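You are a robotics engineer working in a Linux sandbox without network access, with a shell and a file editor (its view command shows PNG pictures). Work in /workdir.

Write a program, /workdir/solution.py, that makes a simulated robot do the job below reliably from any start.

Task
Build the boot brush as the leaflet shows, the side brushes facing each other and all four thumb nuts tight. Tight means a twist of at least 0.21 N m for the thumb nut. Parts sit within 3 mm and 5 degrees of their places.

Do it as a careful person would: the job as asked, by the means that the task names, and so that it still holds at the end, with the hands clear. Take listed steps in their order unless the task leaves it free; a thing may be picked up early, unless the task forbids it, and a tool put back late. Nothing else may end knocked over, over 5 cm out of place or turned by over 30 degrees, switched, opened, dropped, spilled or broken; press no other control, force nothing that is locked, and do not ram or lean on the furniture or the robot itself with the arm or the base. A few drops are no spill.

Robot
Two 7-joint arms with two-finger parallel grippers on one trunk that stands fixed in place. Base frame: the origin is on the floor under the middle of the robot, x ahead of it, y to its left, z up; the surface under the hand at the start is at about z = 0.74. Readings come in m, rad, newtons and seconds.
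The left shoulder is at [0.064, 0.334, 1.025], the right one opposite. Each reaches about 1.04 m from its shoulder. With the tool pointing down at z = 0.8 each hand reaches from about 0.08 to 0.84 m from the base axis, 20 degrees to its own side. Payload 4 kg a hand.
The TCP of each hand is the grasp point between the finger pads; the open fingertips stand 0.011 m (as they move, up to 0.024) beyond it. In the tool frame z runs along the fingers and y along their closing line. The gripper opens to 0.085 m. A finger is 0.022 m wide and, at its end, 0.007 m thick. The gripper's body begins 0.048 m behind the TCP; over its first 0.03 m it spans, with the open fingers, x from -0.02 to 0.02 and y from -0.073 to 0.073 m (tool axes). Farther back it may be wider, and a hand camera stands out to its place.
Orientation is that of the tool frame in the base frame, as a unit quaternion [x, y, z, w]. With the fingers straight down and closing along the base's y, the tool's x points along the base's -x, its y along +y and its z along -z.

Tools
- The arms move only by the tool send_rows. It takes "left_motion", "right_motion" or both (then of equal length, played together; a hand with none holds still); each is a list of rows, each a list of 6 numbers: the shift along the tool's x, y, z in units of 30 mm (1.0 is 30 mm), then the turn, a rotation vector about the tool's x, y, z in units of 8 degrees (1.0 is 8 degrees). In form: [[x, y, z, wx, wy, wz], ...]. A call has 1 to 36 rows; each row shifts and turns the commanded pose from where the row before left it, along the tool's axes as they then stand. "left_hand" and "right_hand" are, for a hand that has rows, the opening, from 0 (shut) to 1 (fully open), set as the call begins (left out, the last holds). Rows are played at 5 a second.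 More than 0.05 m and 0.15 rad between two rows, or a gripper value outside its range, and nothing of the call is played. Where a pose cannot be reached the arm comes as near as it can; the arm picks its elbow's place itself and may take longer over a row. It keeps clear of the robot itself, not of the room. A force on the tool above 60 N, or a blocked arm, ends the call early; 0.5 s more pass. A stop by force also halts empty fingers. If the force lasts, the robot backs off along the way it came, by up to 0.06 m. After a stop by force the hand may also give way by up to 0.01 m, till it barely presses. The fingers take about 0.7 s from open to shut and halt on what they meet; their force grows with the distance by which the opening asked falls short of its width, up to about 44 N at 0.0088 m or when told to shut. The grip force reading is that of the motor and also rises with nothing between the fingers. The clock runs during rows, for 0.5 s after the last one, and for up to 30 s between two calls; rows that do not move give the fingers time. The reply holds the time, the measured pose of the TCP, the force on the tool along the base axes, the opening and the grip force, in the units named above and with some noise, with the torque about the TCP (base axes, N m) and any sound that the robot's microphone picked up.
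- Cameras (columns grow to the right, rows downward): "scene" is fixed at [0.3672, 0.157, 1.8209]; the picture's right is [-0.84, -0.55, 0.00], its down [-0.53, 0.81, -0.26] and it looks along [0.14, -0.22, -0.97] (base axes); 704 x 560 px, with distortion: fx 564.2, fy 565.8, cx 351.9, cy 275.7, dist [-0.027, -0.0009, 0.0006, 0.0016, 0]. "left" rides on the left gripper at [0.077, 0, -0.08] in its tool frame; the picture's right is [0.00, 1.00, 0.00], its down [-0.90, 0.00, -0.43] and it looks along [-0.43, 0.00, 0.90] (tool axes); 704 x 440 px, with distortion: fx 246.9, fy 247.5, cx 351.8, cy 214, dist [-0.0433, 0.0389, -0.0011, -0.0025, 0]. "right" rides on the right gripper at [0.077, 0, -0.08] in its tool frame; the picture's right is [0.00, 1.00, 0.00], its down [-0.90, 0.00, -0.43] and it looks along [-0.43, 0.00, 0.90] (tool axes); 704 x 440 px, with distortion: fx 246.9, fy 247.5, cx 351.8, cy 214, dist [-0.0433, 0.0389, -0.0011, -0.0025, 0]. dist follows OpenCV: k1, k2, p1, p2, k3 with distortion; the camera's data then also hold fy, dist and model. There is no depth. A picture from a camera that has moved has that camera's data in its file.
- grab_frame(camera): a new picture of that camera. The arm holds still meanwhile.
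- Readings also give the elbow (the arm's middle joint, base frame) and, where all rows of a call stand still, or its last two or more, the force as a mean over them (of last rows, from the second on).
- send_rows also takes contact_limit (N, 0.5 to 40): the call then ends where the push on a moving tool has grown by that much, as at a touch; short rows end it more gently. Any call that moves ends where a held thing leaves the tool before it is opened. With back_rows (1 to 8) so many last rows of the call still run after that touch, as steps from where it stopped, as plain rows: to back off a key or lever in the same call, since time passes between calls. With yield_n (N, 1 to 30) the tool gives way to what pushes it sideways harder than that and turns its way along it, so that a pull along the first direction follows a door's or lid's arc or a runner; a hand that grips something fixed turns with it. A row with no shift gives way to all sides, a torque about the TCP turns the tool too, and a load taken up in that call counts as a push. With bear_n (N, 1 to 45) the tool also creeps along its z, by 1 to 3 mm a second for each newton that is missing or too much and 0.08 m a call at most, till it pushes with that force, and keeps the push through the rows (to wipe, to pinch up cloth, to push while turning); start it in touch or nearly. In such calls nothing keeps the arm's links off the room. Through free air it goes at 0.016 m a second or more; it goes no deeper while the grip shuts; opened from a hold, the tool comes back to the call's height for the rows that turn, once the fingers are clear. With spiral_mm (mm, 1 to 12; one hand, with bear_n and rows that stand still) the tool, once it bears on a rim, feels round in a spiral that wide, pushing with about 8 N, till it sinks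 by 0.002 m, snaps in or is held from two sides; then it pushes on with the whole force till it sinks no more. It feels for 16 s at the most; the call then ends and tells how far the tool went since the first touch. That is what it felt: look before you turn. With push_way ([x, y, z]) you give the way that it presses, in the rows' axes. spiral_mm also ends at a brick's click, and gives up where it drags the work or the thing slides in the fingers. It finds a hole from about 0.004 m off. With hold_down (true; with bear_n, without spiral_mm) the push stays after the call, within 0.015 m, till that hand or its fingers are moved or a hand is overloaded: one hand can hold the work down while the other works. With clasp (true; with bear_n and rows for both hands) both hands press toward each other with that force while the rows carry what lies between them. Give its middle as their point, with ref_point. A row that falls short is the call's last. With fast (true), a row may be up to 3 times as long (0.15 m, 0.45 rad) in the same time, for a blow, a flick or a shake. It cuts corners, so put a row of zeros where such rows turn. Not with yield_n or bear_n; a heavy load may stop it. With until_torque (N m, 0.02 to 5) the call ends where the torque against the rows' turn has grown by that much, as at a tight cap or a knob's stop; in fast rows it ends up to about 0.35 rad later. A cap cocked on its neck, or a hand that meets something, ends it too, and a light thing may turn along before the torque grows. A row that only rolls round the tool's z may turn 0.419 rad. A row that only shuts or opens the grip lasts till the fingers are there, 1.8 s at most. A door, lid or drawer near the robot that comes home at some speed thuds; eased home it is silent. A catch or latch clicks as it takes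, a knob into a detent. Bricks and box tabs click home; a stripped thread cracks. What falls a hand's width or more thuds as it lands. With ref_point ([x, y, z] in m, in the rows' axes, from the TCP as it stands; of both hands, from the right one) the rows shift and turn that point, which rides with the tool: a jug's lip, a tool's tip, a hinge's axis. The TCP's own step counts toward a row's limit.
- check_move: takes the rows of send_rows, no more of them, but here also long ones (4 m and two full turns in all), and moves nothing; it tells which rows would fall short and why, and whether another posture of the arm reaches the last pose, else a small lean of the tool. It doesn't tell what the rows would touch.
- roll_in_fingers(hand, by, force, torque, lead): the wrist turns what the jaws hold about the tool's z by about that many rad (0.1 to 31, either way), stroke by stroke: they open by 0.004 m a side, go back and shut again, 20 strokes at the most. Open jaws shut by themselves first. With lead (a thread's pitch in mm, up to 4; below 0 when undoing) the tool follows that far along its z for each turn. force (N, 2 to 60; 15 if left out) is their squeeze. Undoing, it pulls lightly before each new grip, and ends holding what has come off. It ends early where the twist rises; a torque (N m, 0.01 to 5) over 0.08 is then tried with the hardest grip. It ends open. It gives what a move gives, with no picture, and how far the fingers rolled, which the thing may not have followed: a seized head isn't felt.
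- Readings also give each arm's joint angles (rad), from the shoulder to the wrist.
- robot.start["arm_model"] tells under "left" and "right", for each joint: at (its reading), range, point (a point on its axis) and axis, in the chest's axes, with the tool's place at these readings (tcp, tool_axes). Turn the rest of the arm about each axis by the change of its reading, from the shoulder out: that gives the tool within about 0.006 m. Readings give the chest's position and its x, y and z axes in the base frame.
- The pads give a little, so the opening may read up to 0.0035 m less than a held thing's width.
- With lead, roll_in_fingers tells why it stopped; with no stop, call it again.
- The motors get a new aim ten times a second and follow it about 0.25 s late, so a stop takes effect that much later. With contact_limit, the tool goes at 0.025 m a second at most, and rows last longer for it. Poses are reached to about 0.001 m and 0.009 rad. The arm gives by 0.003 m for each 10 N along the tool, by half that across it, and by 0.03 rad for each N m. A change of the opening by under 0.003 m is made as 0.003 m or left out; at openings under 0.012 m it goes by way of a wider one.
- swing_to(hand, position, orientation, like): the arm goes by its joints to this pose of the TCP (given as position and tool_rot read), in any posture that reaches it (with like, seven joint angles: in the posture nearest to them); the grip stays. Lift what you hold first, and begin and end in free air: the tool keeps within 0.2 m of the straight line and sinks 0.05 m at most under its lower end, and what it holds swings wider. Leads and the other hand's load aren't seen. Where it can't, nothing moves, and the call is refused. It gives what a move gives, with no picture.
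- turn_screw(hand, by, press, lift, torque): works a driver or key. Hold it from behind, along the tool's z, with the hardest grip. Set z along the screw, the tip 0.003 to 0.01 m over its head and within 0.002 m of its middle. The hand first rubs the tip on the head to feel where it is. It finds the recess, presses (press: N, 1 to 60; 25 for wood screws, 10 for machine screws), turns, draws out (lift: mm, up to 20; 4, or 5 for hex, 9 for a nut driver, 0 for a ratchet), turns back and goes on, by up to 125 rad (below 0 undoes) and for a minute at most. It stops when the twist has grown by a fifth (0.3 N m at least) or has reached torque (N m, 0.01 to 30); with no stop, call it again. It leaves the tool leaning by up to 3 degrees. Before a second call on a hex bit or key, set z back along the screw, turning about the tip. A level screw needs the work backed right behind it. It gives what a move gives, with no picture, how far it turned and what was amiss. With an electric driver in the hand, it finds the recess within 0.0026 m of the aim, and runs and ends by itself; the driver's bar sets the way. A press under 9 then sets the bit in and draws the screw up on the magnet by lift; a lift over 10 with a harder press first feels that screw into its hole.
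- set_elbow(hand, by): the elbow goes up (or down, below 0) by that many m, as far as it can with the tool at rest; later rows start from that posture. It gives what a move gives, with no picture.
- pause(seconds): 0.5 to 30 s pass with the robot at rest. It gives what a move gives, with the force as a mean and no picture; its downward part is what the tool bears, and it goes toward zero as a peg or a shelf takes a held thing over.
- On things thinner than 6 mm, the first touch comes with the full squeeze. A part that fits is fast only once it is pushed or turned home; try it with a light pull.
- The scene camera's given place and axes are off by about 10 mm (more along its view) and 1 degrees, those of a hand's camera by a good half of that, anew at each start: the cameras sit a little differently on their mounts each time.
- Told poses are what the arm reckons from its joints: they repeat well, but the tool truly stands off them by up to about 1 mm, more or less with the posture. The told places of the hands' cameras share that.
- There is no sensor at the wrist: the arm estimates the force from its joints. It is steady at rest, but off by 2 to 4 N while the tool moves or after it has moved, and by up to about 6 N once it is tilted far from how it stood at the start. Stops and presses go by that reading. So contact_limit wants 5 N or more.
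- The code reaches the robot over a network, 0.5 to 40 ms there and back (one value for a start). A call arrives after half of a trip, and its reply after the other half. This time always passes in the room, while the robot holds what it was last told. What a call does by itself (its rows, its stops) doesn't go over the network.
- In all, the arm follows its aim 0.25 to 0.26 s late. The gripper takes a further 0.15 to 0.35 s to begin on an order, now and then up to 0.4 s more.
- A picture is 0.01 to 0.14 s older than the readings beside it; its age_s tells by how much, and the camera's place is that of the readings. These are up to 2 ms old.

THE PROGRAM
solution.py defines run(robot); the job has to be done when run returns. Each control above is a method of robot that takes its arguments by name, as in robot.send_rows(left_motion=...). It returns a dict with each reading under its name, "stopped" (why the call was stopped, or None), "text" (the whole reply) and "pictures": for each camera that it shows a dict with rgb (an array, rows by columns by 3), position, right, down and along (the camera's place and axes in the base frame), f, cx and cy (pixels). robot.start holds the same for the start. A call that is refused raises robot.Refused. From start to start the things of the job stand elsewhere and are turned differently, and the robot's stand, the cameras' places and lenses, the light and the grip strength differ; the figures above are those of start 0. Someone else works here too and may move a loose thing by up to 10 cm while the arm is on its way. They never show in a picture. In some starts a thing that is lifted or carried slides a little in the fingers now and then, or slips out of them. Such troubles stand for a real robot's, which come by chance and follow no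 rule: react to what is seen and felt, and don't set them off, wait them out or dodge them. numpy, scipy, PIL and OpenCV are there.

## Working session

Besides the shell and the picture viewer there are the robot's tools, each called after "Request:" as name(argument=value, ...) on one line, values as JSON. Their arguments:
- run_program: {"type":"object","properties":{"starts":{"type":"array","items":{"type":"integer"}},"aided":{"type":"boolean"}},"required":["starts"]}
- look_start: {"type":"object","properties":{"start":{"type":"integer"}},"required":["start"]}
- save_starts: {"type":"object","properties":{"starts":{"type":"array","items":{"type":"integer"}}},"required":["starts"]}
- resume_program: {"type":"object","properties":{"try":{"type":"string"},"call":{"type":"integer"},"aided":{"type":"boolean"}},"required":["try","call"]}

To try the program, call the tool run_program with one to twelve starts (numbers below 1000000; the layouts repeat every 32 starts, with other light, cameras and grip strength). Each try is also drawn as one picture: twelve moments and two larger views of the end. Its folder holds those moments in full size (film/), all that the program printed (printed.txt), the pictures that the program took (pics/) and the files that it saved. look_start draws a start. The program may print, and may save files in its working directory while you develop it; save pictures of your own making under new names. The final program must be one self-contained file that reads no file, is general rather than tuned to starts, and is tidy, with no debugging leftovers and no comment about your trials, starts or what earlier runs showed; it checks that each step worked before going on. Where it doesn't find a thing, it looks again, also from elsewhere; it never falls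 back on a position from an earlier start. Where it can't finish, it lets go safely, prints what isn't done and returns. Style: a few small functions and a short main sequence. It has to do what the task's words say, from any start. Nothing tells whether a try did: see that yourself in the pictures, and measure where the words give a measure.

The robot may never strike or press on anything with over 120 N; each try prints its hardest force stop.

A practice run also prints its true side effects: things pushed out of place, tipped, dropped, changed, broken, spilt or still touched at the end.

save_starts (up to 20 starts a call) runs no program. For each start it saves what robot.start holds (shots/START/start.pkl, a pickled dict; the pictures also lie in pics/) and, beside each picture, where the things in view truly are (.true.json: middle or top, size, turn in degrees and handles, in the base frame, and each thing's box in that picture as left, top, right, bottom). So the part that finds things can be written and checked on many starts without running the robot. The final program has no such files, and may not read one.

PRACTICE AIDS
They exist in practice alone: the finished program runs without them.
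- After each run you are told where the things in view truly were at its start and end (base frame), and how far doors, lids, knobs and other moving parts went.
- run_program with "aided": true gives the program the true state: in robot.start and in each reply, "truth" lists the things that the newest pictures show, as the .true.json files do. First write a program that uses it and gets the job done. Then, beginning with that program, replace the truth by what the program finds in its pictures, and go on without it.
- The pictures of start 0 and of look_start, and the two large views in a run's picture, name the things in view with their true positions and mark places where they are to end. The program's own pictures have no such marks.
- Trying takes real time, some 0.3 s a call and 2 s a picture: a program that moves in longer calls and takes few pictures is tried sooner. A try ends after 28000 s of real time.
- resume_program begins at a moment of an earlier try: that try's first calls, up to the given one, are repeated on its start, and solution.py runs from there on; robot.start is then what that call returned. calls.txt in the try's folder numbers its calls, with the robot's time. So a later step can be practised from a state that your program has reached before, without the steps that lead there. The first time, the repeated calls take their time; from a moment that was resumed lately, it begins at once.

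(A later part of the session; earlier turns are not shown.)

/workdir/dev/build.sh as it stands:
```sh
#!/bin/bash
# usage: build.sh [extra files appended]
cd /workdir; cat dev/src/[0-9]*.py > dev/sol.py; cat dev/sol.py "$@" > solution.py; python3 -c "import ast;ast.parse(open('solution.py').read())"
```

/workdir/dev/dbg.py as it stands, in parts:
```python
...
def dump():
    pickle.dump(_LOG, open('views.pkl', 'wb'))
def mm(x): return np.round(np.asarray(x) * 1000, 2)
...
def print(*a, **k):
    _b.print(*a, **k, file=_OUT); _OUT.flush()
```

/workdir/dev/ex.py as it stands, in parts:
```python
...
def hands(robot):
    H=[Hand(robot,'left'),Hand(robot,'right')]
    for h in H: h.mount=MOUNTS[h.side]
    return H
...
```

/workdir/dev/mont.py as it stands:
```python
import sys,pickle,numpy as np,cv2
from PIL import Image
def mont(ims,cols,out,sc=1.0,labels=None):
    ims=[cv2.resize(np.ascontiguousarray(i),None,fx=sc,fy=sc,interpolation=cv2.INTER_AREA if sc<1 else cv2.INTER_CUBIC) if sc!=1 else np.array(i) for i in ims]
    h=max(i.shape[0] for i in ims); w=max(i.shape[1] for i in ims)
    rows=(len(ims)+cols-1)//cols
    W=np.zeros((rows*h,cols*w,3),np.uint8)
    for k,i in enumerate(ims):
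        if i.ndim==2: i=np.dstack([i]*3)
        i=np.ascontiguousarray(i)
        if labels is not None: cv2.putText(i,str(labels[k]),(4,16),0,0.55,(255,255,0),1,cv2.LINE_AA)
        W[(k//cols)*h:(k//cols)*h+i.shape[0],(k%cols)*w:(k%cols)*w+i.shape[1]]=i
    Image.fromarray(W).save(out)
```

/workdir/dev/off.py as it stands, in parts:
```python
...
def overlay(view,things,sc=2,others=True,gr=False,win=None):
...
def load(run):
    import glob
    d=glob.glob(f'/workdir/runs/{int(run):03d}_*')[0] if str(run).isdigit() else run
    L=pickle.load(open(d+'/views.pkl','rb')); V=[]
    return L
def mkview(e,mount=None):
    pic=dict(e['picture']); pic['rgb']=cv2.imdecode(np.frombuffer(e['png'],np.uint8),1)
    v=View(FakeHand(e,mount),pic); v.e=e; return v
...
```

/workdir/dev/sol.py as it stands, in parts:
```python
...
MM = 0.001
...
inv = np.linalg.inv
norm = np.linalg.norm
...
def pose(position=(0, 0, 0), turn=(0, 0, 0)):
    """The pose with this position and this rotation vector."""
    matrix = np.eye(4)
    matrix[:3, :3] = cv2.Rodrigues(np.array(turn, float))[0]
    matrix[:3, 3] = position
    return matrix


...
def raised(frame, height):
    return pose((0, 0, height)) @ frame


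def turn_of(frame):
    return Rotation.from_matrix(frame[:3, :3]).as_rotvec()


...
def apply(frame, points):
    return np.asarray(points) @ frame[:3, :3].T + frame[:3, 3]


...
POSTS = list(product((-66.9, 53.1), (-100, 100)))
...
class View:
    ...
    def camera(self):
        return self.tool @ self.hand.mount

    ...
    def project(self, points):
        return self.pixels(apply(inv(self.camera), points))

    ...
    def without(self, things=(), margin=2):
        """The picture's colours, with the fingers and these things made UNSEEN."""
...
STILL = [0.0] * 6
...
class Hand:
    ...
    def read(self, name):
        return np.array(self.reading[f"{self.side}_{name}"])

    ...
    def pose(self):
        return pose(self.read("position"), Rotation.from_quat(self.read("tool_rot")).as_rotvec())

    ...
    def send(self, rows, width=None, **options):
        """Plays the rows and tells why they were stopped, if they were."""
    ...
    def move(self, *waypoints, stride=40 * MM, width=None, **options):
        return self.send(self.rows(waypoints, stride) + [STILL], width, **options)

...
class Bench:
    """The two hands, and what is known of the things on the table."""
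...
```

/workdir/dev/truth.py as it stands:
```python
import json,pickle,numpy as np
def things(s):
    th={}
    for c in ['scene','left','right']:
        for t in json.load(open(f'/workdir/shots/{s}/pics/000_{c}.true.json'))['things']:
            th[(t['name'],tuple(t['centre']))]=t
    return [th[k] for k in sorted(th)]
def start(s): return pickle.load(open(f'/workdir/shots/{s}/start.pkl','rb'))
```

View /tmp/a.png

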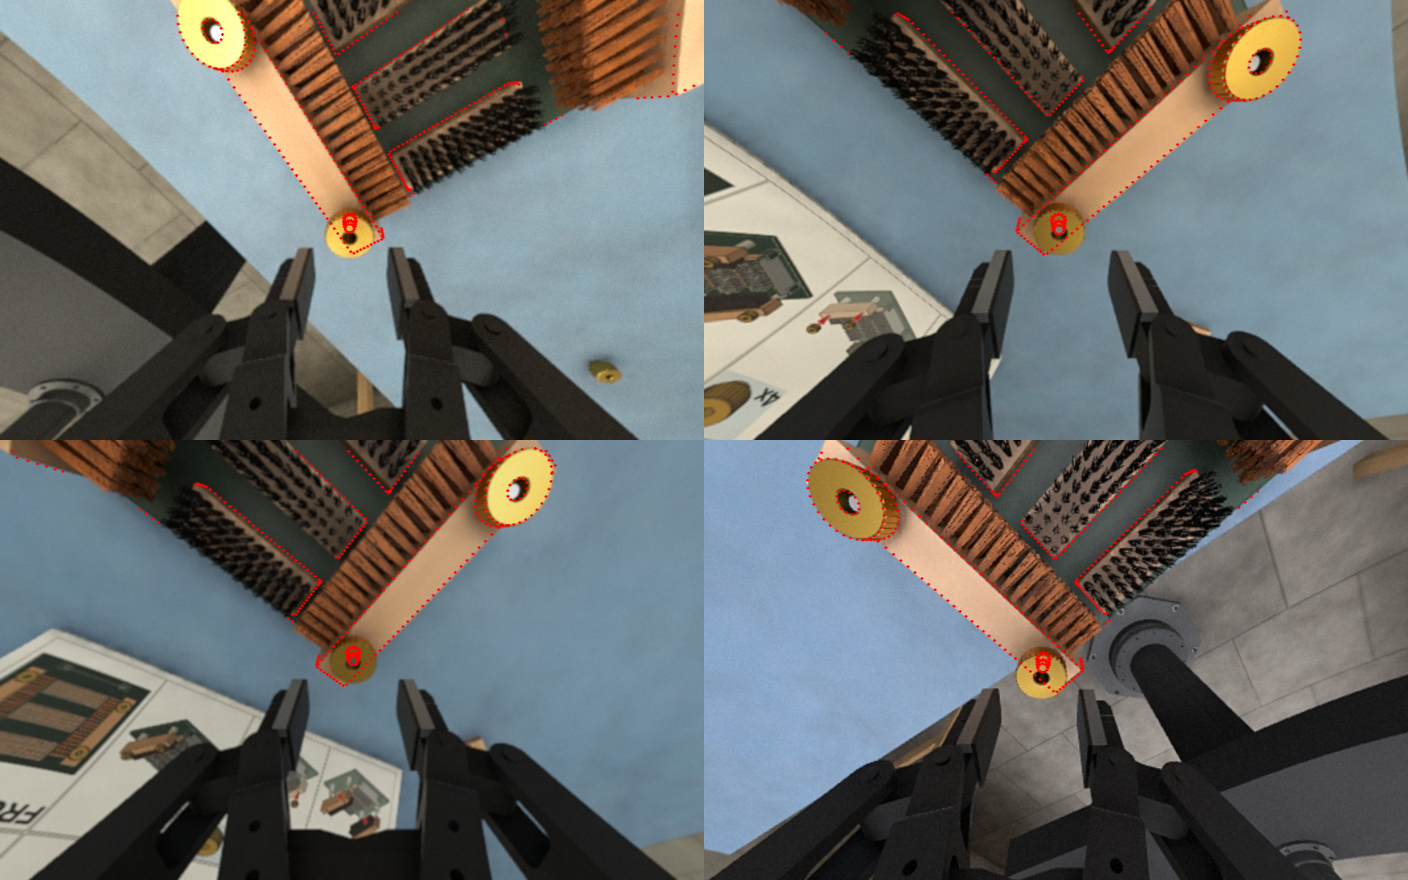

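```bash
cd /workdir; grep -B22 -A22 "^Setback: the thumb nut is not seen" runs/024_start264/log.txt | cut -c1-200; echo; echo ======; grep -B16 -A14 "^Setback: the thumb nut is not seen" runs/024_start262/log.txt | cut -c1-200
```

```text
  shows [v125 cpu0.0] True thumb nut edges 0.92 [-0.17  0.2  -0.89] [ 0.16 -0.33  0.  ] true-est [ 1.09 -1.26 -0.25] yaw 33.0 tilt 0
    #462 t1525 r 5 {'right_hand': 0.541} p[ 561.2 -179.5  881.1] w46.5 F[ 0.8  2.7 -1. ]     
    #463 t1527 r 6 {'right_hand': 0.541} p[ 559.6 -179.3  818.3] w46.5 F[ 1.   1.5 -0.6]     
  observe [v126 cpu0.0] 2
  shows [v126 cpu0.0] True thumb nut edges 0.97 [-0.13  0.22 -1.02] [-0.38 -0.71  0.  ] true-est [ 0.76 -1.03 -0.25] yaw 33.0 tilt 0
  approach [v126 cpu0.7] right thumb nut at [ 560.24 -179.97  740.  ] h90.00 s0.00 lean 0/0 off [ 0.  -0.  28.4] w30+8 goal [554.43 -94.97 836.2 ] h39.04 s0.00 cost 0.00 true-est [ 0.76 -1.03 -0.25] y
    #465 t1528 r 2  p[ 560.2 -180.1  818.6] w46.5 F[-1.3  2.1 -1.8]     
    #466 t1531 r 3 {'contact_limit': 10} p[ 560.5 -179.9  768. ] w46.5 F[1.4 0.1 0.2]     
    #467 t1533 r 5 {'right_hand': 0.0} p[ 560.5 -179.9  768.3] w29.0 F[1.2 0.3 0.5]     
    #468 t1536 r 13  p[553.8 -95.2 899.3] w29.0 F[-0.6  0.7 -1.5]     
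  check_load [v127 cpu0.5] thumb nut slid(tool axes) [-1.8   0.31  1.79] [-0.02  0.06 -0.01] edges 0.81 true-est [1.28 0.52 1.64] yaw 26.0 tilt 0
  refit_base [v127 cpu0.0] seat moved [-0.09  0.46 -0.05] [-0.   -0.   -0.19] edges 0.72
    #470 t1538 r 2  p[555.4 -94.2 882.3] w29.0 F[-0.3 -0.3 -1.7]     
  check_load [v128 cpu0.4] thumb nut slid(tool axes) [ 0.15  0.09 -0.2 ] [-0.    0.06 -0.  ] edges 0.83 true-est [1.61 0.58 1.44] yaw 26.0 tilt 0
  refit_base [v128 cpu0.0] seat moved [ 0.19  0.09 -0.02] [0.01 0.01 0.13] edges 0.92
    #472 t1539 r 2  p[555.6 -92.5 878.7] w29.0 F[ 0.6  0.7 -1.7]     
    #473 t1541 r 9 {'contact_limit': 8} p[555.1 -93.4 868.3] w29.0 F[ 0.1 -0.6 -1.9] STOP stopped in row 7 (right hand): the force on the tool changed    
  press_down [v128 cpu0.0] above 2.3
    #475 t1544 r 5 {'right_hand': 0.435} p[554.5 -92.9 868.3] w37.3 F[ 0.5  0.5 -1.4]     
    #476 t1545 r 2  p[554.8 -92.5 888.7] w37.3 F[-1.   1.7 -1.3]     
  shows [v129 cpu0.0] False thumb nut edges 0.36 [ 0.23  0.58 -0.45] [-0.12  0.1  -0.  ] true-est [118.84  17.48  -7.38] yaw 22.0 tilt 0
  fit_part SETBACK the thumb nut is not seen on its seat
Setback: the thumb nut is not seen on its seat.
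== recover
    #478 t1546 r 2  p[555.1 -92.1 908.5] w37.3 F[ 0.1  0.6 -1.6]     
    #479 t1550 r 16  p[ 478.5 -530.5 1049.7] w37.3 F[ 0.7  2.3 -1.3]     
    #480 t1557 l 27 {'left_hand': 1.0} p[578.4  10.7 939.3] w85.1 F[ 0.1  0.1 -0.6]     
  place_base [v130 cpu0.1] True edges 0.85 [0.13 0.19 0.  ] [0.   0.   0.19]
  track_down thumb nut [554.16 -94.48 836.13] h38.97 s0.01 at [554.16 -94.48 844.38]
    #482 t1563 l 27  p[ 477.8  530.2 1049.4] w85.1 F[ 0.1 -0.4 -0.8]     
    #483 t1569 r 26 {'right_hand': 1.0} p[523.5 -88.5 896.8] w85.1 F[ 0.7  1.1 -1.6]     
    #485 t1573 r 15 {'right_hand': 1.0} p[558.3 -64.3 897.1] w85.1 F[-0.2  1.5 -1.3]     
    #487 t1577 r 15 {'right_hand': 1.0} p[584.2 -96.3 896.7] w85.1 F[-0.9  0.  -1.5]     
    #489 t1580 r 15 {'right_hand': 1.0} p[ 554.7 -124.2  897.9] w85.1 F[-0.6  1.3 -1.5]     
  place_base [v134 cpu0.1] True edges 0.9 [-0.58 -0.19  0.  ] [ 0.    0.   -0.23]
  locate [v134 cpu2.6] None
  track_down [v134 cpu3.7] False fitted 13->13
    #491 t1587 r 16  p[ 481.2 -530.7 1050.3] w85.1 F[ 0.9  2.7 -1.9]     
    #492 t1590 l 10 {'left_hand': 1.0} p[ 499.9  299.3 1029.9] w85.1 F[ 1.   0.4 -0.3]     
  observe [v135 cpu0.0] 1
    #494 t1592 l 9 {'left_hand': 1.0} p[ 700.4  299.9 1030.2] w85.1 F[-0.6 -0.8 -0.1]     
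  observe [v136 cpu0.0] 1
    #496 t1595 l 12  p[ 480.   530.5 1050.1] w85.1 F[ 1.3 -0.5 -0.3]     
    #497 t1598 r 10 {'right_hand': 1.0} p[ 500.3 -299.6 1029.2] w85.1 F[ 1.1  1.8 -0.7]     
  observe [v137 cpu0.0] 1

======
    #309 t793 r 32  p[563.4 -51.6 900. ] w29.6 F[ 0.8 -1.5  1.3]     
  check_load [v86 cpu0.3] thumb nut slid(tool axes) [-0.78  0.19  0.88] [-0.01  0.06 -0.  ] edges 0.79 true-est [ 0.42 -0.2   1.03] yaw -11.0 tilt 0
  refit_base [v86 cpu0.0] seat moved [-0.72 -0.37  0.03] [-0.1  -0.06  0.23] edges 0.84
    #311 t795 r 2  p[564.1 -50.9 880.8] w29.6 F[-1.2 -0.2  1.5]     
  check_load [v87 cpu0.3] thumb nut slid(tool axes) [-0.2   0.06  0.19] [ 0.01  0.05 -0.  ] edges 0.77 true-est [ 0.9  -0.84  1.43] yaw -11.0 tilt 0
  refit_base [v87 cpu0.0] seat moved [-0.23 -0.06 -0.31] [-0.05  0.   -0.07] edges 0.89
    #313 t796 r 2  p[565.3 -51.9 878.2] w29.6 F[-1.3  0.7  2.1]     
    #314 t798 r 9 {'contact_limit': 8} p[566.  -51.6 868.9] w28.7 F[-1.  -0.3  0.8] STOP stopped in row 7 (right hand): the force on the tool changed    
  press_down [v87 cpu0.0] above 3.3
    #316 t808 r 5 {'bear_n': 12, 'spiral_mm': 4} p[571.8 -50.1 866.8] w28.7 F[-1.1  0.   1.2] STOP stopped in row 5 (right hand): it sank and bears again, or i    
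    #318 t810 r 5 {'contact_limit': 8} p[572.3 -50.  866.8] w28.7 F[-1.  -0.2  1. ] STOP stopped in row 4 (right hand): the force on the tool changed    
  press_down [v87 cpu0.0] above 1.3
    #320 t813 r 5 {'right_hand': 0.432} p[572.3 -49.9 866.8] w36.5 F[-0.9  0.2  0.7]     
    #321 t814 r 2  p[571.7 -50.2 886.5] w36.5 F[-0.9  0.4  1.4]     
  shows [v88 cpu0.0] False thumb nut edges 0.3 [ 0.67 -0.13  0.48] [0.05 0.05 0.  ] true-est [12.94  1.57 -2.16] yaw -17.0 tilt 45
  fit_part SETBACK the thumb nut is not seen on its seat
Setback: the thumb nut is not seen on its seat.
== recover
    #323 t815 r 2  p[572.6 -49.7 907.1] w36.5 F[-0.2  0.9  0.4]     
    #324 t822 r 25 {'right_hand': 1.0} p[ 553.7 -151.6  939.6] w85.3 F[-0.4  0.1  1.6]     
  place_base [v89 cpu0.1] True edges 0.77 [-0.49 -0.31  0.  ] [0.   0.   0.03]
  track_down thumb nut [564.05 -51.54 835.91] h178.80 s0.16 at [564.06 -51.57 844.16]
    #326 t824 r 7 {'right_hand': 1.0} p[534.9 -47.  897. ] w85.3 F[-1.3  0.4  0.9]     
    #328 t827 r 15 {'right_hand': 1.0} p[566.1 -22.7 897.4] w85.3 F[-0.2 -0.3  1.1]     
    #330 t831 r 15 {'right_hand': 1.0} p[593.9 -50.4 897.3] w85.3 F[-1.1  0.9  1.2]     
    #332 t835 r 15 {'right_hand': 1.0} p[565.8 -82.  897.9] w85.3 F[-0.2  0.9  0.2]     
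  place_base [v93 cpu0.1] True edges 0.75 [0.72 0.17 0.  ] [ 0.    0.   -0.01]
  locate [v93 cpu2.6] thumb nut [571.47 -49.97 836.05] h-177.28 s44.30 foot 89.7 upright False true-est [-0.23 -0.3   0.05] yaw -17.0 tilt 45
  track_down [v93 cpu3.3] True fitted 11->11
== 11 thumb nut
  choose_plan [v93 cpu1.3] right thumb nut at [571.47 -49.97 836.05] h-177.28 s44.30 lean 34/11 off [ 5.   0.  31.8] w30+8 goal None cost 2.23
```

```bash
cd /workdir; grep -B30 -A12 "^Setback: the spacer does not go" runs/024_start262/log.txt | cut -c1-200; echo =====;  grep -B10 -A18 "^Setback: the fingers missed the spacer" runs/024_start264/log.txt | cut -c1-200
```

```text
    #183 t393 r 5 {'right_hand': 0.447} p[ 404.4 -367.6  881.6] w38.3 F[0.5 0.2 2.6]     
    #184 t394 r 3 {'right_hand': 0.447} p[ 404.2 -368.3  837.9] w38.3 F[-0.1  0.8  3.1]     
  observe [v55 cpu0.1] 8
  shows [v55 cpu0.0] True spacer edges 0.77 [-0.16  0.52 -0.73] [ 0.35 -0.7   0.  ] true-est [-1.04 -0.41 -0.2 ] yaw -160.0 tilt 0
  approach [v55 cpu0.8] right spacer at [ 394.04 -370.59  740.  ] h0.00 s0.00 lean 35/35 off [-10.31   0.    48.77] w22+8 goal [678.57 -85.37 753.7 ] h-61.06 s0.00 cost 0.77 true-est [-1.04 -0.41 -0.2
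    #186 t396 r 2  p[ 404.1 -367.7  839.7] w38.3 F[-0.4  0.6  3. ]     
    #187 t398 r 3 {'contact_limit': 10} p[ 403.9 -367.8  788.4] w38.3 F[-0.7 -0.3  2.2]     
    #188 t400 r 5 {'right_hand': 0.0} p[ 404.  -367.8  788.5] w22.0 F[-0.7 -0.3  2.6]     
    #189 t406 r 28  p[673.9 -77.7 920.5] w22.0 F[ 0.5 -0.1  2.2]     
  check_load [v56 cpu0.5] spacer slid(tool axes) [ 0.57  0.07 -1.07] [-0.04  0.11  0.08] edges 0.7 true-est [-0.37 -1.44 -0.43] yaw -57.0 tilt 0
  refit_base [v56 cpu0.1] seat moved [ 1.53 -0.54 -0.81] [-0.08  0.08 -0.25] edges 0.75
    #191 t408 r 2  p[674.8 -79.3 899.9] w22.0 F[ 1.8 -0.4  0.4]     
  check_load [v57 cpu0.5] spacer slid(tool axes) [ 0.05 -0.   -0.03] [-0.    0.07  0.04] edges 0.71 true-est [-0.28 -1.8  -0.85] yaw -56.0 tilt 0
  refit_base [v57 cpu0.0] seat moved [ 0.39 -0.28 -0.75] [-0.1   0.06  0.01] edges 0.78
    #193 t410 r 2  p[674.4 -79.4 895.6] w22.0 F[1.7 0.  1. ]     
    #194 t412 r 36 {'contact_limit': 16} p[678.7 -83.  888.1] w21.2 F[1.1 0.4 3.3] STOP stopped in row 9 (right hand): the force on the tool changed    
  press_down [v57 cpu0.0] above 87.7
    #196 t419 r 5 {'bear_n': 12, 'spiral_mm': 4} p[675.6 -79.  876. ] w21.2 F[ 0.8 -0.5  3.6] STOP stopped in row 5 (right hand): it sank and bears again, or i    
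    #198 t422 r 30 {'contact_limit': 16} p[675.3 -78.9 875.8] w21.2 F[ 0.7 -0.5  2.9] STOP stopped in row 6 (right hand): the force on the tool changed    
  press_down [v57 cpu0.0] above 75.7
    #200 t424 r 2  p[674.9 -79.2 898.2] w21.2 F[ 1.4 -1.1  0.8]     
  check_load [v58 cpu0.4] spacer slid(tool axes) [ 0.84 -0.16 -1.5 ] [ 0.09  0.06 -0.15] edges 0.69 true-est [-0.32 -1.17  0.13] yaw -47.0 tilt 8
  refit_base [v58 cpu0.0] seat moved [0.12 0.52 0.44] [-0.04  0.02 -0.17] edges 0.8
    #202 t426 r 2  p[675.7 -81.4 895.1] w21.2 F[2.  0.  1.3]     
    #203 t428 r 36 {'contact_limit': 16} p[675.3 -79.8 876.2] w21.2 F[ 0.  -1.3  3.3] STOP stopped in row 12 (right hand): the force on the tool change    
  press_down [v58 cpu0.0] above 76.2
    #205 t437 r 5 {'bear_n': 12, 'spiral_mm': 4} p[676.1 -79.  876.3] w21.2 F[-0.8  0.6  2.1] STOP stopped in row 5 (right hand): it sank and bears again, or i    
    #207 t440 r 30 {'contact_limit': 16} p[676.2 -78.7 876.3] w21.2 F[-2.7  0.3  2.9] STOP stopped in row 6 (right hand): the force on the tool changed    
  press_down [v58 cpu0.0] above 76.3
  fit_part SETBACK the spacer does not go home
Setback: the spacer does not go home.
== recover
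    #209 t442 r 2  p[676.6 -78.9 903.4] w21.2 F[2.2 0.5 1.7]     
  place_base [v59 cpu0.1] True edges 0.74 [0.09 0.51 0.  ] [0. 0. 0.]
  resting_pose [v59 cpu0.1] [400.   0. 740.] h-60.00 s0.00 can_stand True
    #211 t448 r 24  p[396.8   6.3 816.8] w21.2 F[ 1.2 -0.1  2.2]     
    #212 t451 r 15 {'contact_limit': 7} p[396.6   6.4 788.8] w21.2 F[1.2 0.6 2. ] STOP stopped in row 13 (right hand): the force on the tool change    
    #214 t454 r 5 {'right_hand': 0.344} p[396.5   6.4 788.7] w29.6 F[1.1 0.1 1.6]     
    #215 t456 r 7  p[396.6   6.6 838.4] w29.6 F[0.6 0.1 1. ]     
  observe [v60 cpu0.1] 8
  shows [v60 cpu0.0] True spacer edges 0.89 [ 0.12 -0.07 -0.31] [-0.19  0.46 -0.  ] true-est [-0.37 -0.75 -0.2 ] yaw -46.0 tilt 0
    #217 t460 r 14 {'right_hand': 1.0} p[ 553.6 -153.5  940. ] w85.3 F[ 0.4 -0.2  1.8]     
  place_base [v61 cpu0.1] True edges 0.8 [-0.68  1.26  0.  ] [0.   0.   0.18]
=====
    #255 t589 r 6 {'right_hand': 0.447} p[ 754.1 -337.6  836.9] w37.6 F[0.4 0.8 1.1]     
  observe [v72 cpu0.2] 8
  shows [v72 cpu0.0] True spacer edges 0.9 [ 0.16  0.19 -0.28] [ 0.54 -0.52  0.  ] true-est [ 0.5  -0.29 -0.2 ] yaw 23.0 tilt 0
  approach [v72 cpu1.0] right spacer at [ 754.5  -337.71  740.  ] h0.00 s0.00 lean 0/0 off [-0.    0.   46.97] w22+8 goal [552.06 -94.85 753.7 ] h-126.40 s0.00 cost 0.22 true-est [ 0.5  -0.29 -0.2 ] y
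    #257 t591 r 3  p[ 755.1 -337.6  836.5] w37.6 F[ 0.1  1.7 -0.9]     
    #258 t593 r 3 {'contact_limit': 10} p[ 754.2 -337.6  787.3] w37.6 F[ 0.   0.1 -0.8]     
    #259 t595 r 5 {'right_hand': 0.0} p[ 754.1 -337.6  787.4] w0.0 F[ 0.5 -0.1  0.8]     
    #260 t598 r 5 {'right_hand': 0.447} p[ 754.1 -337.6  787.5] w38.0 F[0.4 0.  0.7]     
    #261 t599 r 3  p[ 754.6 -337.4  836.8] w38.0 F[-1.   0.2 -0.2]     
  fit_part SETBACK the fingers missed the spacer
Setback: the fingers missed the spacer.
== recover
    #262 t600 r 3  p[ 755.1 -337.5  881.5] w38.0 F[-1.3 -0.5 -1.2]     
    #263 t603 r 14  p[ 480.3 -531.6 1049.5] w38.0 F[ 0.4  1.4 -2.1]     
    #264 t610 l 27 {'left_hand': 1.0} p[578.   11.3 939.4] w85.1 F[ 0.9  0.  -1.6]     
  place_base [v73 cpu0.1] True edges 0.91 [-1.83  0.2   0.  ] [0.   0.   0.38]
  track_down spacer [ 754.5  -337.71  740.  ] h0.00 s0.00 at [ 754.5  -337.71  757.2 ]
    #266 t616 l 27  p[ 480.1  530.2 1049. ] w85.1 F[ 1.1 -0.7 -1.5]     
    #267 t622 r 23 {'right_hand': 1.0} p[ 730.5 -319.8  894.7] w85.1 F[-2.1  1.1 -0.7]     
    #269 t625 r 15 {'right_hand': 1.0} p[ 764.  -311.8  895.3] w85.1 F[-1.2  1.1 -1.2]     
    #271 t629 r 15 {'right_hand': 1.0} p[ 763.8 -352.9  896.5] w85.1 F[ 1.5  1.  -0.4]     
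    #273 t633 r 15 {'right_hand': 1.0} p[ 742.1 -364.2  895. ] w85.1 F[ 0.   1.4 -1.4]     
  place_base [v77 cpu0.0] False edges 0.0 [ 0. -0.  0.] [ 0.  0. -0.]
  place_base [v77 cpu0.1] False edges 0.45 [ 0. -0.  0.] [ 0.  0. -0.]
  place_base [v77 cpu0.0] False edges 0.0 [ 0. -0.  0.] [ 0.  0. -0.]
  place_base [v77 cpu0.0] True edges 0.87 [-0.37 -1.4   0.  ] [ 0.    0.   -0.04]
  locate [v77 cpu1.2] spacer [ 703.25 -277.73  740.  ] h-122.22 s0.00 foot 0.0 upright True true-est [-0.25 -1.27 -0.2 ] yaw 21.0 tilt 0
  track_down [v77 cpu2.1] True fitted 7->7
== 7 spacer
```

```bash
cd /workdir; for k in "thumb nut" spacer "side brush" "sole brush" "mud bar"; do echo "$k: $(for f in runs/02[1-4]_*/log.txt; do awk -v k="$k" '/^==/{on=index($0,k)>0} on&&/press_down/{printf "%s ",$NF}' $f; done)"; done; cd dev; cat > t62.py <<'EOF'
from off import *
ims=[]
L=pickle.load(open(f'/workdir/runs/024_start264/views.pkl','rb'))
for k in (128,129,131,132,133,134):
    v=mkview(L[k]); ims.append(v.rgb.astype(np.uint8))
    print(k,[(t['centre'],t['tilt']) for t in L[k]['truth'] if t['name']=='thumb nut'])
cv2.imwrite('/tmp/a.png',np.vstack([np.hstack(ims[i:i+2]) for i in range(0,len(ims)//2*2,2)])[...,::-1])
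EOF
python3 t62.py
```

```text
thumb nut: 10.7 6.3 7.4 7.3 5.6 9.0 9.3 6.9 7.0 8.1 2.2 2.4 -1.4 -1.3 -0.7 -1.0 -0.8 -0.3 0.1 -1.0 0.3 0.1 -0.9 -0.4 0.0 0.0 -0.3 1.6 2.3 -0.4 0.1 -1.3 3.3 1.3 0.4 -1.0 -0.2 -0.5 -0.1 0.4 0.2 -0.3 1.5 0.2 2.3 -1.1 -0.0 -0.0 1.1 0.0 2.3 -0.6 0.2 
spacer: 1.3 -1.0 0.9 -1.0 0.7 -0.5 -1.1 0.3 -0.1 1.6 -0.6 0.8 0.7 0.6 -1.1 0.3 0.3 0.5 -0.6 -0.1 -0.0 1.6 0.8 0.7 0.1 0.7 0.5 -0.3 1.6 -1.6 -3.7 1.2 -0.9 0.3 -0.4 0.0 -0.2 -0.6 -0.2 -2.6 -1.0 0.8 0.7 0.8 1.2 0.6 0.0 87.8 0.7 -0.1 -0.0 1.5 87.7 75.7 76.2 76.3 0.7 -2.3 1.5 0.7 0.2 -0.8 0.9 1.1 -0.2 -0.3 0.9 0.2 -0.6 0.7 -0.0 1.6 -0.1 
side brush: 0.3 -0.1 -0.4 -0.5 -0.6 -0.1 -0.4 -0.1 -0.5 -0.5 -0.5 -1.3 -0.8 -0.3 -0.3 -0.3 -0.4 -1.1 -0.6 0.1 -0.6 -0.9 -0.8 -1.4 -1.5 -0.3 -1.1 -0.3 -0.1 -0.4 -0.4 
sole brush: -0.9 -3.6 -0.6 -0.9 -1.0 -1.8 -1.5 10.1 9.5 9.9 9.1 9.3 8.7 -1.0 0.0 -1.5 3.1 -2.2 1.9 -1.0 -2.1 -1.2 -2.6 -1.2 -0.9 0.2 -0.2 -1.5 -0.0 0.0 -3.5 -1.5 -0.1 4.4 0.3 -0.6 -0.5 -1.0 -3.0 0.1 -0.7 -0.6 -0.5 2.5 0.8 0.3 -0.1 -0.6 0.0 2.1 -0.1 -0.3 0.3 0.2 2.7 -0.6 -0.1 -1.1 -0.4 -2.2 2.4 -0.2 -0.2 0.5 -1.4 -6.2 -2.1 -0.0 1.7 -1.6 -0.7 -2.0 0.3 1.0 -0.1 -1.4 -0.1 0.1 -0.6 -0.4 -1.6 0.2 -0.1 -0.2 -0.1 -0.3 1.6 -1.4 -0.1 -1.2 
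mud bar: fingers 0.2 5.2 -0.2 22.2 21.2 18.9 17.4 17.6 17.1 -0.3 14.4 14.3 15.1 3.3 -0.0 0.5 -0.8 0.4 -0.6 -0.9 0.1 -0.6 0.2 2.0 0.2 -0.4 0.6 -0.8 
128 [([0.642, 0.121, 0.837], 0), ([0.673, -0.077, 0.837], 0), ([0.524, 0.102, 0.837], 0), ([0.556, -0.095, 0.862], 0)]
129 [([0.642, 0.121, 0.837], 0), ([0.673, -0.077, 0.837], 0), ([0.524, 0.102, 0.837], 0), ([-0.159, -0.147, 0.054], 0)]
131 [([0.642, 0.121, 0.837], 0), ([0.673, -0.077, 0.837], 0), ([0.524, 0.102, 0.837], 0), ([-0.159, -0.147, 0.054], 0)]
132 [([0.642, 0.121, 0.837], 0), ([0.673, -0.077, 0.837], 0), ([0.524, 0.102, 0.837], 0), ([-0.159, -0.147, 0.054], 0)]
133 [([0.642, 0.121, 0.837], 0), ([0.673, -0.077, 0.837], 0), ([0.524, 0.102, 0.837], 0), ([-0.159, -0.147, 0.054], 0)]
134 [([0.642, 0.121, 0.837], 0), ([0.673, -0.077, 0.837], 0), ([0.524, 0.102, 0.837], 0), ([-0.159, -0.147, 0.054], 0)]
```

```bash
cd /workdir; for f in runs/02[24]_*/log.txt; do awk -v f=$f '/^==/{on=index($0,"thumb nut")>0} {a[NR]=$0} on&&/press_down/&&$NF>1&&$NF<4{print f; for(i=NR-5;i<=NR;i++) print substr(a[i],1,150); n=3; next} n>0{print substr($0,1,150); n--}' $f; done
```

```text
runs/024_start256/log.txt
    #229 t457 r 2  p[ 453.7 -205.2  881. ] w30.0 F[-1.   1.2 -1. ]     
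  check_load [v69 cpu0.4] thumb nut slid(tool axes) [ 0.08  0.01 -0.07] [ 0.02  0.03 -0.  ] edges 0.67 true-est [0.95 0.39 0.44] yaw 138.0 tilt 1
  refit_base [v69 cpu0.0] seat moved [-0.02  0.31  0.16] [-0.   -0.   -0.03] edges 0.83
    #231 t458 r 2  p[ 455.1 -204.2  877.6] w30.0 F[-1.4  0.6 -0.5]     
    #232 t460 r 9 {'contact_limit': 8} p[ 453.7 -205.1  866.9] w30.0 F[-3.4  0.7 -0.8] STOP stopped in row 7 (right hand): the force on the tool chang
  press_down [v69 cpu0.0] above 2.2
    #234 t463 r 5 {'right_hand': 0.447} p[ 454.4 -205.1  867.5] w38.1 F[-1.7  0.6  0.3]     
    #235 t464 r 2  p[ 455.1 -205.9  887.7] w38.1 F[-2.3  0.8 -1.8]     
  shows [v70 cpu0.0] True thumb nut edges 0.86 [ 0.44 -0.2   0.07] [-0.    1.41  0.  ] true-est [-0.66  1.12  0.14] yaw 136.0 tilt 0
runs/024_start257/log.txt
    #279 t629 r 2  p[470.1  75.3 882.5] w29.1 F[ 1.2 -2.7 -0.3]     
  check_load [v80 cpu0.3] thumb nut slid(tool axes) [-0.02  0.03 -0.02] [ 0.    0.08 -0.  ] edges 0.77 true-est [1.08 1.44 1.83] yaw 128.0 tilt 1
  refit_base [v80 cpu0.0] seat moved [-0.09 -0.3   0.06] [ 0.03 -0.02 -0.04] edges 0.82
    #281 t630 r 2  p[469.9  75.3 877.7] w29.1 F[ 0.8 -2.  -0.3]     
    #282 t632 r 9 {'contact_limit': 8} p[470.2  75.3 867.7] w29.1 F[ 0.7 -2.  -0.7] STOP stopped in row 7 (right hand): the force on the tool changed 
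  press_down [v80 cpu0.0] above 2.4
    #284 t636 r 5 {'right_hand': 0.436} p[469.1  75.4 868.3] w37.7 F[ 2.5 -1.2 -1. ]     
    #285 t636 r 2  p[470.3  75.7 888.2] w37.7 F[ 1.6 -1.9 -0.5]     
  shows [v81 cpu0.0] True thumb nut edges 0.86 [ 0.46 -0.01  0.42] [ 0.6  -1.88  0.  ] true-est [0.38 0.48 0.59] yaw 135.0 tilt 0
runs/024_start261/log.txt
    #246 t506 r 2  p[513.5 -71.7 880.5] w29.2 F[ 1.5  0.1 -0.5]     
  check_load [v72 cpu0.3] thumb nut slid(tool axes) [-0.03  0.01 -0.01] [0.01 0.09 0.  ] edges 0.8 true-est [0.25 0.59 1.31] yaw 11.0 tilt 0
  refit_base [v72 cpu0.0] seat moved [-0.09 -0.34  0.08] [ 0.    0.   -0.07] edges 0.85
    #248 t508 r 2  p[514.5 -70.9 878.4] w29.2 F[ 1.4 -0.3 -0.2]     
    #249 t510 r 9 {'contact_limit': 8} p[514.1 -71.  867.8] w29.2 F[0.9 0.8 0.2] STOP stopped in row 7 (right hand): the force on the tool changed    
  press_down [v72 cpu0.0] above 1.6
    #251 t513 r 5 {'right_hand': 0.438} p[514.  -71.3 867.2] w37.2 F[0.7 0.8 0.7]     
    #252 t514 r 2  p[514.2 -71.  887.7] w37.2 F[ 1.2 -0.6 -1.1]     
  shows [v73 cpu0.0] True thumb nut edges 0.86 [-0.13  0.28 -0.3 ] [0.31 1.9  0.  ] true-est [-0.1   0.22  0.31] yaw -6.0 tilt 0
runs/024_start261/log.txt
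    #272 t725 r 2  p[488.7 127.9 881.3] w29.2 F[ 1.4 -0.6  0.2]     
  check_load [v79 cpu0.3] thumb nut slid(tool axes) [-0.05  0.04  0.06] [-0.    0.08  0.  ] edges 0.73 true-est [-0.1   0.81  1.06] yaw 145.0 tilt 0
  refit_base [v79 cpu0.0] seat moved [0.13 0.02 0.1 ] [-0.03 -0.02 -0.07] edges 0.82
    #274 t727 r 2  p[488.8 127.1 878.9] w29.2 F[ 1.4 -0.1  0.6]     
    #275 t729 r 9 {'contact_limit': 8} p[488.7 126.8 867.5] w29.2 F[ 0.3 -1.   0.2] STOP stopped in row 7 (right hand): the force on the tool changed 
  press_down [v79 cpu0.0] above 2.3
    #277 t732 r 5 {'right_hand': 0.438} p[489.  126.9 868. ] w37.2 F[ 0.9 -0.8  0.3]     
    #278 t733 r 2  p[489.6 127.3 888.5] w37.2 F[ 1.4  0.2 -0.7]     
  shows [v80 cpu0.0] True thumb nut edges 0.85 [-0.74 -0.03 -0.08] [ 0.31 -1.42 -0.  ] true-est [-0.31  0.09  0.69] yaw 136.0 tilt 0
runs/024_start262/log.txt
    #311 t795 r 2  p[564.1 -50.9 880.8] w29.6 F[-1.2 -0.2  1.5]     
  check_load [v87 cpu0.3] thumb nut slid(tool axes) [-0.2   0.06  0.19] [ 0.01  0.05 -0.  ] edges 0.77 true-est [ 0.9  -0.84  1.43] yaw -11.0 tilt 0
  refit_base [v87 cpu0.0] seat moved [-0.23 -0.06 -0.31] [-0.05  0.   -0.07] edges 0.89
    #313 t796 r 2  p[565.3 -51.9 878.2] w29.6 F[-1.3  0.7  2.1]     
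    #314 t798 r 9 {'contact_limit': 8} p[566.  -51.6 868.9] w28.7 F[-1.  -0.3  0.8] STOP stopped in row 7 (right hand): the force on the tool changed 
  press_down [v87 cpu0.0] above 3.3
    #316 t808 r 5 {'bear_n': 12, 'spiral_mm': 4} p[571.8 -50.1 866.8] w28.7 F[-1.1  0.   1.2] STOP stopped in row 5 (right hand): it sank and bears ag
    #318 t810 r 5 {'contact_limit': 8} p[572.3 -50.  866.8] w28.7 F[-1.  -0.2  1. ] STOP stopped in row 4 (right hand): the force on the tool changed 
runs/024_start262/log.txt
    #313 t796 r 2  p[565.3 -51.9 878.2] w29.6 F[-1.3  0.7  2.1]     
    #314 t798 r 9 {'contact_limit': 8} p[566.  -51.6 868.9] w28.7 F[-1.  -0.3  0.8] STOP stopped in row 7 (right hand): the force on the tool changed 
  press_down [v87 cpu0.0] above 3.3
    #316 t808 r 5 {'bear_n': 12, 'spiral_mm': 4} p[571.8 -50.1 866.8] w28.7 F[-1.1  0.   1.2] STOP stopped in row 5 (right hand): it sank and bears ag
    #318 t810 r 5 {'contact_limit': 8} p[572.3 -50.  866.8] w28.7 F[-1.  -0.2  1. ] STOP stopped in row 4 (right hand): the force on the tool changed 
  press_down [v87 cpu0.0] above 1.3
    #320 t813 r 5 {'right_hand': 0.432} p[572.3 -49.9 866.8] w36.5 F[-0.9  0.2  0.7]     
    #321 t814 r 2  p[571.7 -50.2 886.5] w36.5 F[-0.9  0.4  1.4]     
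  shows [v88 cpu0.0] False thumb nut edges 0.3 [ 0.67 -0.13  0.48] [0.05 0.05 0.  ] true-est [12.94  1.57 -2.16] yaw -17.0 tilt 45
runs/024_start264/log.txt
    #383 t1017 r 2  p[672.6 -75.7 881.2] w29.7 F[-0.1 -0.7 -0.9]     
  check_load [v106 cpu0.4] thumb nut slid(tool axes) [-0.69  0.06  0.64] [-0.01  0.09 -0.  ] edges 0.75 true-est [0.94 0.81 2.26] yaw 47.0 tilt 0
  refit_base [v106 cpu0.0] seat moved [0.08 0.11 0.22] [ 0.02 -0.02  0.01] edges 0.87
    #385 t1019 r 2  p[674.  -75.5 878.5] w29.7 F[-1.3  0.  -1.7]     
    #386 t1021 r 9 {'contact_limit': 8} p[673.4 -75.9 864.5] w29.0 F[ 0.6  1.4 -4.4] STOP stopped in row 7 (right hand): the force on the tool changed
  press_down [v106 cpu0.0] above 1.5
    #388 t1024 r 5 {'right_hand': 0.435} p[673.9 -75.2 867.7] w37.3 F[ 1.8  0.8 -0.7]     
    #389 t1025 r 2  p[673.5 -74.7 887.6] w37.3 F[ 0.9  0.3 -1. ]     
  shows [v107 cpu0.0] True thumb nut edges 0.86 [-0.13 -0.15  0.58] [ 0.15 -1.49  0.  ] true-est [ 0.29 -0.71  0.36] yaw 56.0 tilt 0
runs/024_start264/log.txt
    #470 t1538 r 2  p[555.4 -94.2 882.3] w29.0 F[-0.3 -0.3 -1.7]     
  check_load [v128 cpu0.4] thumb nut slid(tool axes) [ 0.15  0.09 -0.2 ] [-0.    0.06 -0.  ] edges 0.83 true-est [1.61 0.58 1.44] yaw 26.0 tilt 0
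  refit_base [v128 cpu0.0] seat moved [ 0.19  0.09 -0.02] [0.01 0.01 0.13] edges 0.92
    #472 t1539 r 2  p[555.6 -92.5 878.7] w29.0 F[ 0.6  0.7 -1.7]     
    #473 t1541 r 9 {'contact_limit': 8} p[555.1 -93.4 868.3] w29.0 F[ 0.1 -0.6 -1.9] STOP stopped in row 7 (right hand): the force on the tool changed
  press_down [v128 cpu0.0] above 2.3
    #475 t1544 r 5 {'right_hand': 0.435} p[554.5 -92.9 868.3] w37.3 F[ 0.5  0.5 -1.4]     
    #476 t1545 r 2  p[554.8 -92.5 888.7] w37.3 F[-1.   1.7 -1.3]     
  shows [v129 cpu0.0] False thumb nut edges 0.36 [ 0.23  0.58 -0.45] [-0.12  0.1  -0.  ] true-est [118.84  17.48  -7.38] yaw 22.0 tilt 0
runs/024_start269/log.txt
    #422 t1460 l 2  p[576.6 -93.2 880.5] w29.9 F[ 1.  -0.4  0.2]     
  check_load [v116 cpu0.5] thumb nut slid(tool axes) [ 0.98  0.01 -1.  ] [ 0.02  0.   -0.  ] edges 0.7 true-est [-0.71 -0.64  0.24] yaw -138.0 tilt 0
  refit_base [v116 cpu0.0] seat moved [-0.06  0.14  0.26] [ 0.01  0.01 -0.03] edges 0.87
    #424 t1462 l 2  p[575.8 -92.3 876.9] w29.9 F[ 0.7  0.7 -2.5]     
    #425 t1464 l 9 {'contact_limit': 8} p[575.2 -93.2 865.1] w29.9 F[1.2 0.1 1.7] STOP stopped in row 7 (left hand): the force on the tool changed    
  press_down [v116 cpu0.0] above 1.1
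    #427 t1467 l 5 {'left_hand': 0.446} p[575.7 -92.2 865.1] w38.0 F[0.8 0.8 0.3]     
    #428 t1468 l 2  p[575.1 -92.9 884.5] w38.0 F[ 4.  -0.3  0.2]     
  shows [v117 cpu0.0] True thumb nut edges 0.79 [-0.43  0.56  0.51] [-0.85  0.96  0.  ] true-est [-0.63 -1.34  0.69] yaw -139.0 tilt 0
runs/024_start278/log.txt
    #269 t701 r 2  p[413.1 -81.3 880.8] w29.1 F[-0.1  0.2  0.2]     
  check_load [v79 cpu0.3] thumb nut slid(tool axes) [-0.04  0.01  0.17] [ 0.01  0.07 -0.  ] edges 0.8 true-est [0.69 0.76 1.11] yaw 66.0 tilt 0
  refit_base [v79 cpu0.0] seat moved [ 0.2  -0.06 -0.23] [-0.01  0.    0.02] edges 0.77
    #271 t702 r 2  p[412.8 -81.2 877.8] w29.1 F[ 0.1  0.2 -0.7]     
    #272 t704 r 9 {'contact_limit': 8} p[412.7 -81.8 866.8] w29.1 F[-1.7 -0.6 -1.2] STOP stopped in row 6 (right hand): the force on the tool changed 
  press_down [v79 cpu0.0] above 2.3
    #274 t707 r 5 {'right_hand': 0.436} p[413.2 -81.9 867.6] w37.2 F[-0.2  1.   0.4]     
    #275 t708 r 2  p[413.3 -81.  887.8] w37.2 F[-0.4  1.6  2.6]     
  shows [v80 cpu0.0] True thumb nut edges 0.85 [-0.08  0.43  0.28] [-0.6   1.45  0.  ] true-est [-0.01  0.01  0.94] yaw 66.0 tilt 0
```

```bash
cd /workdir/dev; cat > t63.py <<'EOF'
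from off import *
ims=[]
for d in ('261','264','259'):
    L=pickle.load(open(f'/workdir/runs/024_start{d}/views.pkl','rb')); c=[]
    for k,e in enumerate(L):
        if 'shows' in e: st=e['shows']
        if 'aim' in e['where'] and k<75:
            v=mkview(e)
            for x,y in POSTS:
                p=apply(st['base'],np.array([x,y,97])*MM); q=v.project(p[None])[0]; r=p-v.camera[:3,3]
                if 40<q[0]<660 and 40<q[1]<400 and v.without()[int(q[1]),int(q[0])]: c.append((norm(r)/ (0.3+norm(r[:2])/norm(r)),k,q,st['base']))
    c.sort(key=lambda t:t[0])
    for _,k,q,b in c[:4]:
        v=mkview(L[k]); ims.append(overlay(v,[],sc=8,win=(q,160)))
cv2.imwrite('/tmp/a.png',np.vstack([np.hstack(ims[i:i+4]) for i in range(0,12,4)])[...,::-1])
EOF
python3 t63.py
```

```text
(no output)
```

View /tmp/a.png

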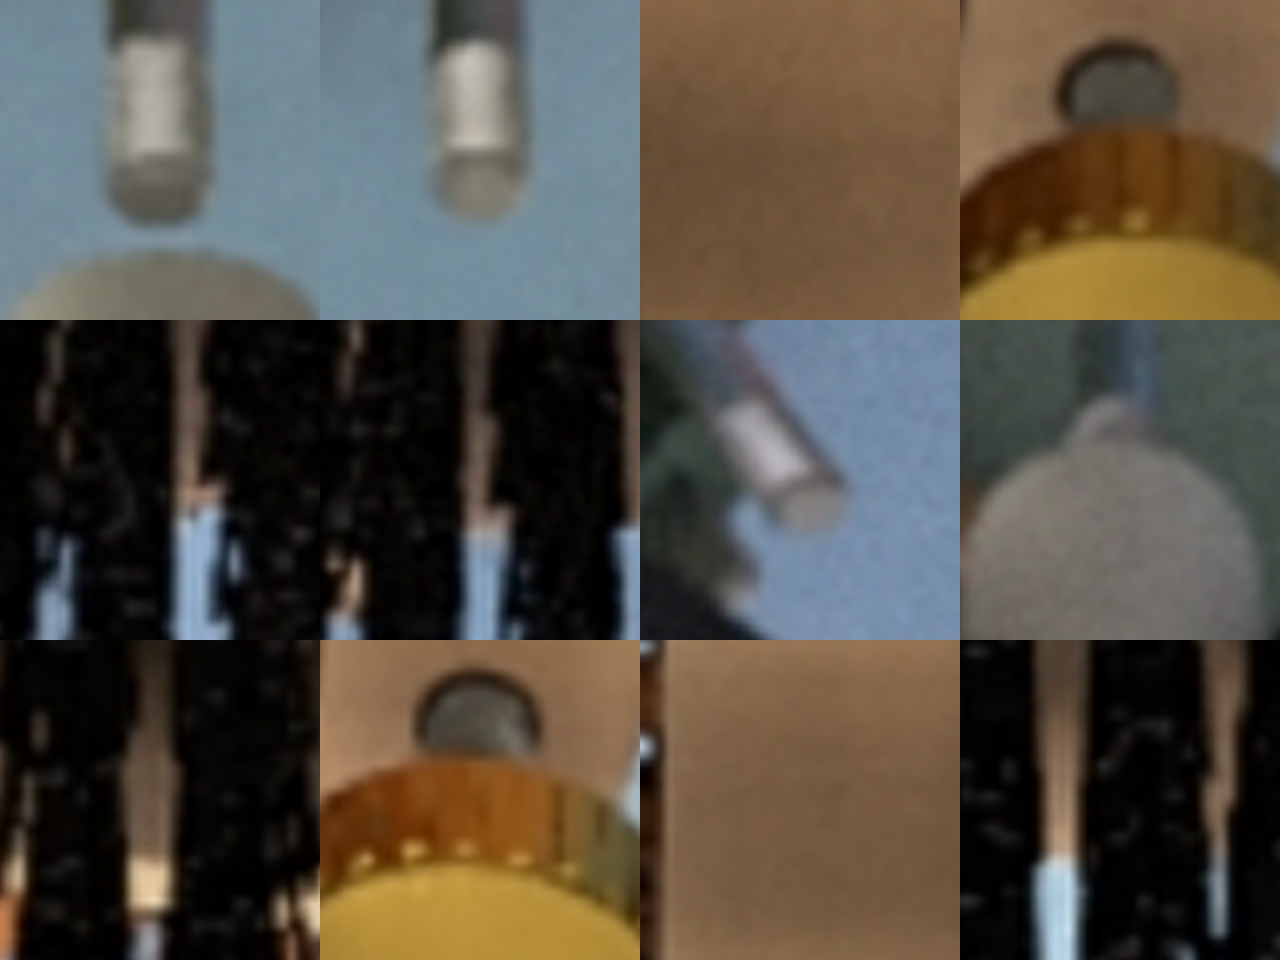

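```bash
cd /workdir; sed -n 225,232p runs/024_start256/calls.txt; python3 - <<'EOF'
import pickle,numpy as np
np.set_printoptions(precision=6,suppress=True)
L=pickle.load(open('/workdir/runs/024_start256/views.pkl','rb'))
e=L[69]; print(e['where'],e['side']); st=L[70]['shows']
pickle.dump(dict(mounts={x['side']:x['mount'] for x in L[:70]},st=st),open('/tmp/st256.pkl','wb')); print(st['base'],st['pose'])
EOF
cat > dev/e6.py <<'EOF'
import pickle as _p
def run(robot):
    try:
        bench=Bench(robot); h=bench.hands[1]
        print(h.reading.get('text'))
        home=raised(h.pose,30*MM); h.move(home)
        R=home[:3,:3]; c=np.zeros(3); m0=h.pose[:3,3]
        def step(d,n=1,still=1,**k):
            nonlocal c
            d=np.array(d,float)*MM; c=c+d
            h.send([[*map(float,R.T@d/n/(30*MM)),0,0,0]]*n+[STILL]*still,**k)
            print('  d',mm(d),n,still,k,'e',mm(h.pose[:3,3]-m0-c),'rot',np.round(np.degrees(turn_of(inv(home)@h.pose)),2),h.read('joint angles'))
        for rep in range(2):
            print('down in steps')
            for k in range(6): step((0,0,-3))
            step((0,0,18))
            print('down in steps, contact limit')
            for k in range(6): step((0,0,-3),contact_limit=8)
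            step((0,0,18))
        print('still'); step((0,0,0),still=5); step((0,0,0),still=20); step((0,0,0)); step((0,0,0))
        print('small lateral')
        for d in [(.5,0,0)]*4+[(-.5,0,0)]*4+[(0,.5,0)]*4+[(0,-.5,0)]*4: step(d)
        print('long')
        for k in range(4): step((0,0,-15),5,contact_limit=8); step((0,0,15))
        print('slow')
        for k in range(4): step((0,0,-15),15,contact_limit=8); step((0,0,15))
    except Exception: print(_tb.format_exc())
EOF
bash dev/build.sh dev/dbg.py dev/e6.py
```

```text
225 448.6 s send_rows
226 450.5 s send_rows
227 455.2 s send_rows
228 455.3 s grab_frame
229 456.8 s send_rows
230 456.8 s grab_frame
231 458.3 s send_rows
232 460.1 s send_rows
look<aim<insert<fit_part right
[[ 0.999803 -0.019833  0.        0.519437]
 [ 0.019833  0.999803  0.       -0.103529]
 [ 0.        0.        1.        0.74    ]
 [ 0.        0.        0.        1.      ]] [[-0.960756  0.277396  0.000207  0.454657]
 [-0.277396 -0.960756  0.00006  -0.20512 ]
 [ 0.000216 -0.        1.        0.836611]
 [ 0.        0.        0.        1.      ]]
```

Request:
resume_program(try="024_start256", call=229, aided=true)

```text
start 256: the program ran to its end; ended at 535 s after 65 calls; force stops 0; side effects: bb nut3 is still touched; picture: runs/025_start256/film.png
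truly, at the start (base frame, m): boot brush base middle [0.501, -0.104, 0.79], turned -89.0 degrees; sole brush middle [0.426, 0.264, 0.759], turned -88.0 degrees; sole brush middle [0.708, 0.025, 0.759], turned -165.0 degrees; sole brush middle [0.64, 0.133, 0.759], turned -108.0 degrees; mud bar middle [0.741, 0.193, 0.771], turned -111.0 degrees; side brush middle [0.496, 0.093, 0.76], turned -90.0 degrees; side brush middle [0.662, -0.306, 0.76], turned -89.0 degrees; post spacer middle [0.544, -0.424, 0.757], turned 162.0 degrees; post spacer middle [0.435, -0.346, 0.757], turned -158.0 degrees; post spacer middle [0.489, -0.369, 0.757], turned 11.0 degrees; post spacer middle [0.618, -0.495, 0.757], turned 11.0 degrees; thumb nut middle [0.646, -0.438, 0.748], turned 176.0 degrees; thumb nut middle [0.787, -0.433, 0.748], turned -120.0 degrees; thumb nut middle [0.701, -0.514, 0.748], turned -31.0 degrees; thumb nut middle [0.419, -0.438, 0.748], turned 122.0 degrees; bar block middle [0.741, 0.193, 0.753], turned -21.0 degrees
truly, at the end (base frame, m): boot brush base middle [0.501, -0.104, 0.79], turned -89.0 degrees; sole brush middle [0.457, -0.105, 0.773], turned -89.0 degrees; sole brush middle [0.582, -0.103, 0.773], turned 91.0 degrees; sole brush middle [0.519, -0.103, 0.773], turned 91.0 degrees; mud bar middle [0.406, -0.106, 0.777], turned -89.0 degrees; side brush middle [0.514, -0.189, 0.809], turned 91.0 degrees; side brush middle [0.512, -0.018, 0.809], turned -89.0 degrees; post spacer middle [0.451, -0.004, 0.772], turned 178.0 degrees; post spacer middle [0.574, -0.203, 0.772], turned -126.0 degrees; post spacer middle [0.57, -0.003, 0.771], turned 87.0 degrees; post spacer middle [0.454, -0.205, 0.771], turned -33.0 degrees; thumb nut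 middle [0.646, -0.438, 0.748], turned 176.0 degrees; thumb nut middle [0.787, -0.433, 0.748], turned -120.0 degrees; thumb nut middle [0.701, -0.514, 0.748], turned -31.0 degrees; thumb nut middle [0.456, -0.206, 0.891], turned 138.0 degrees
```

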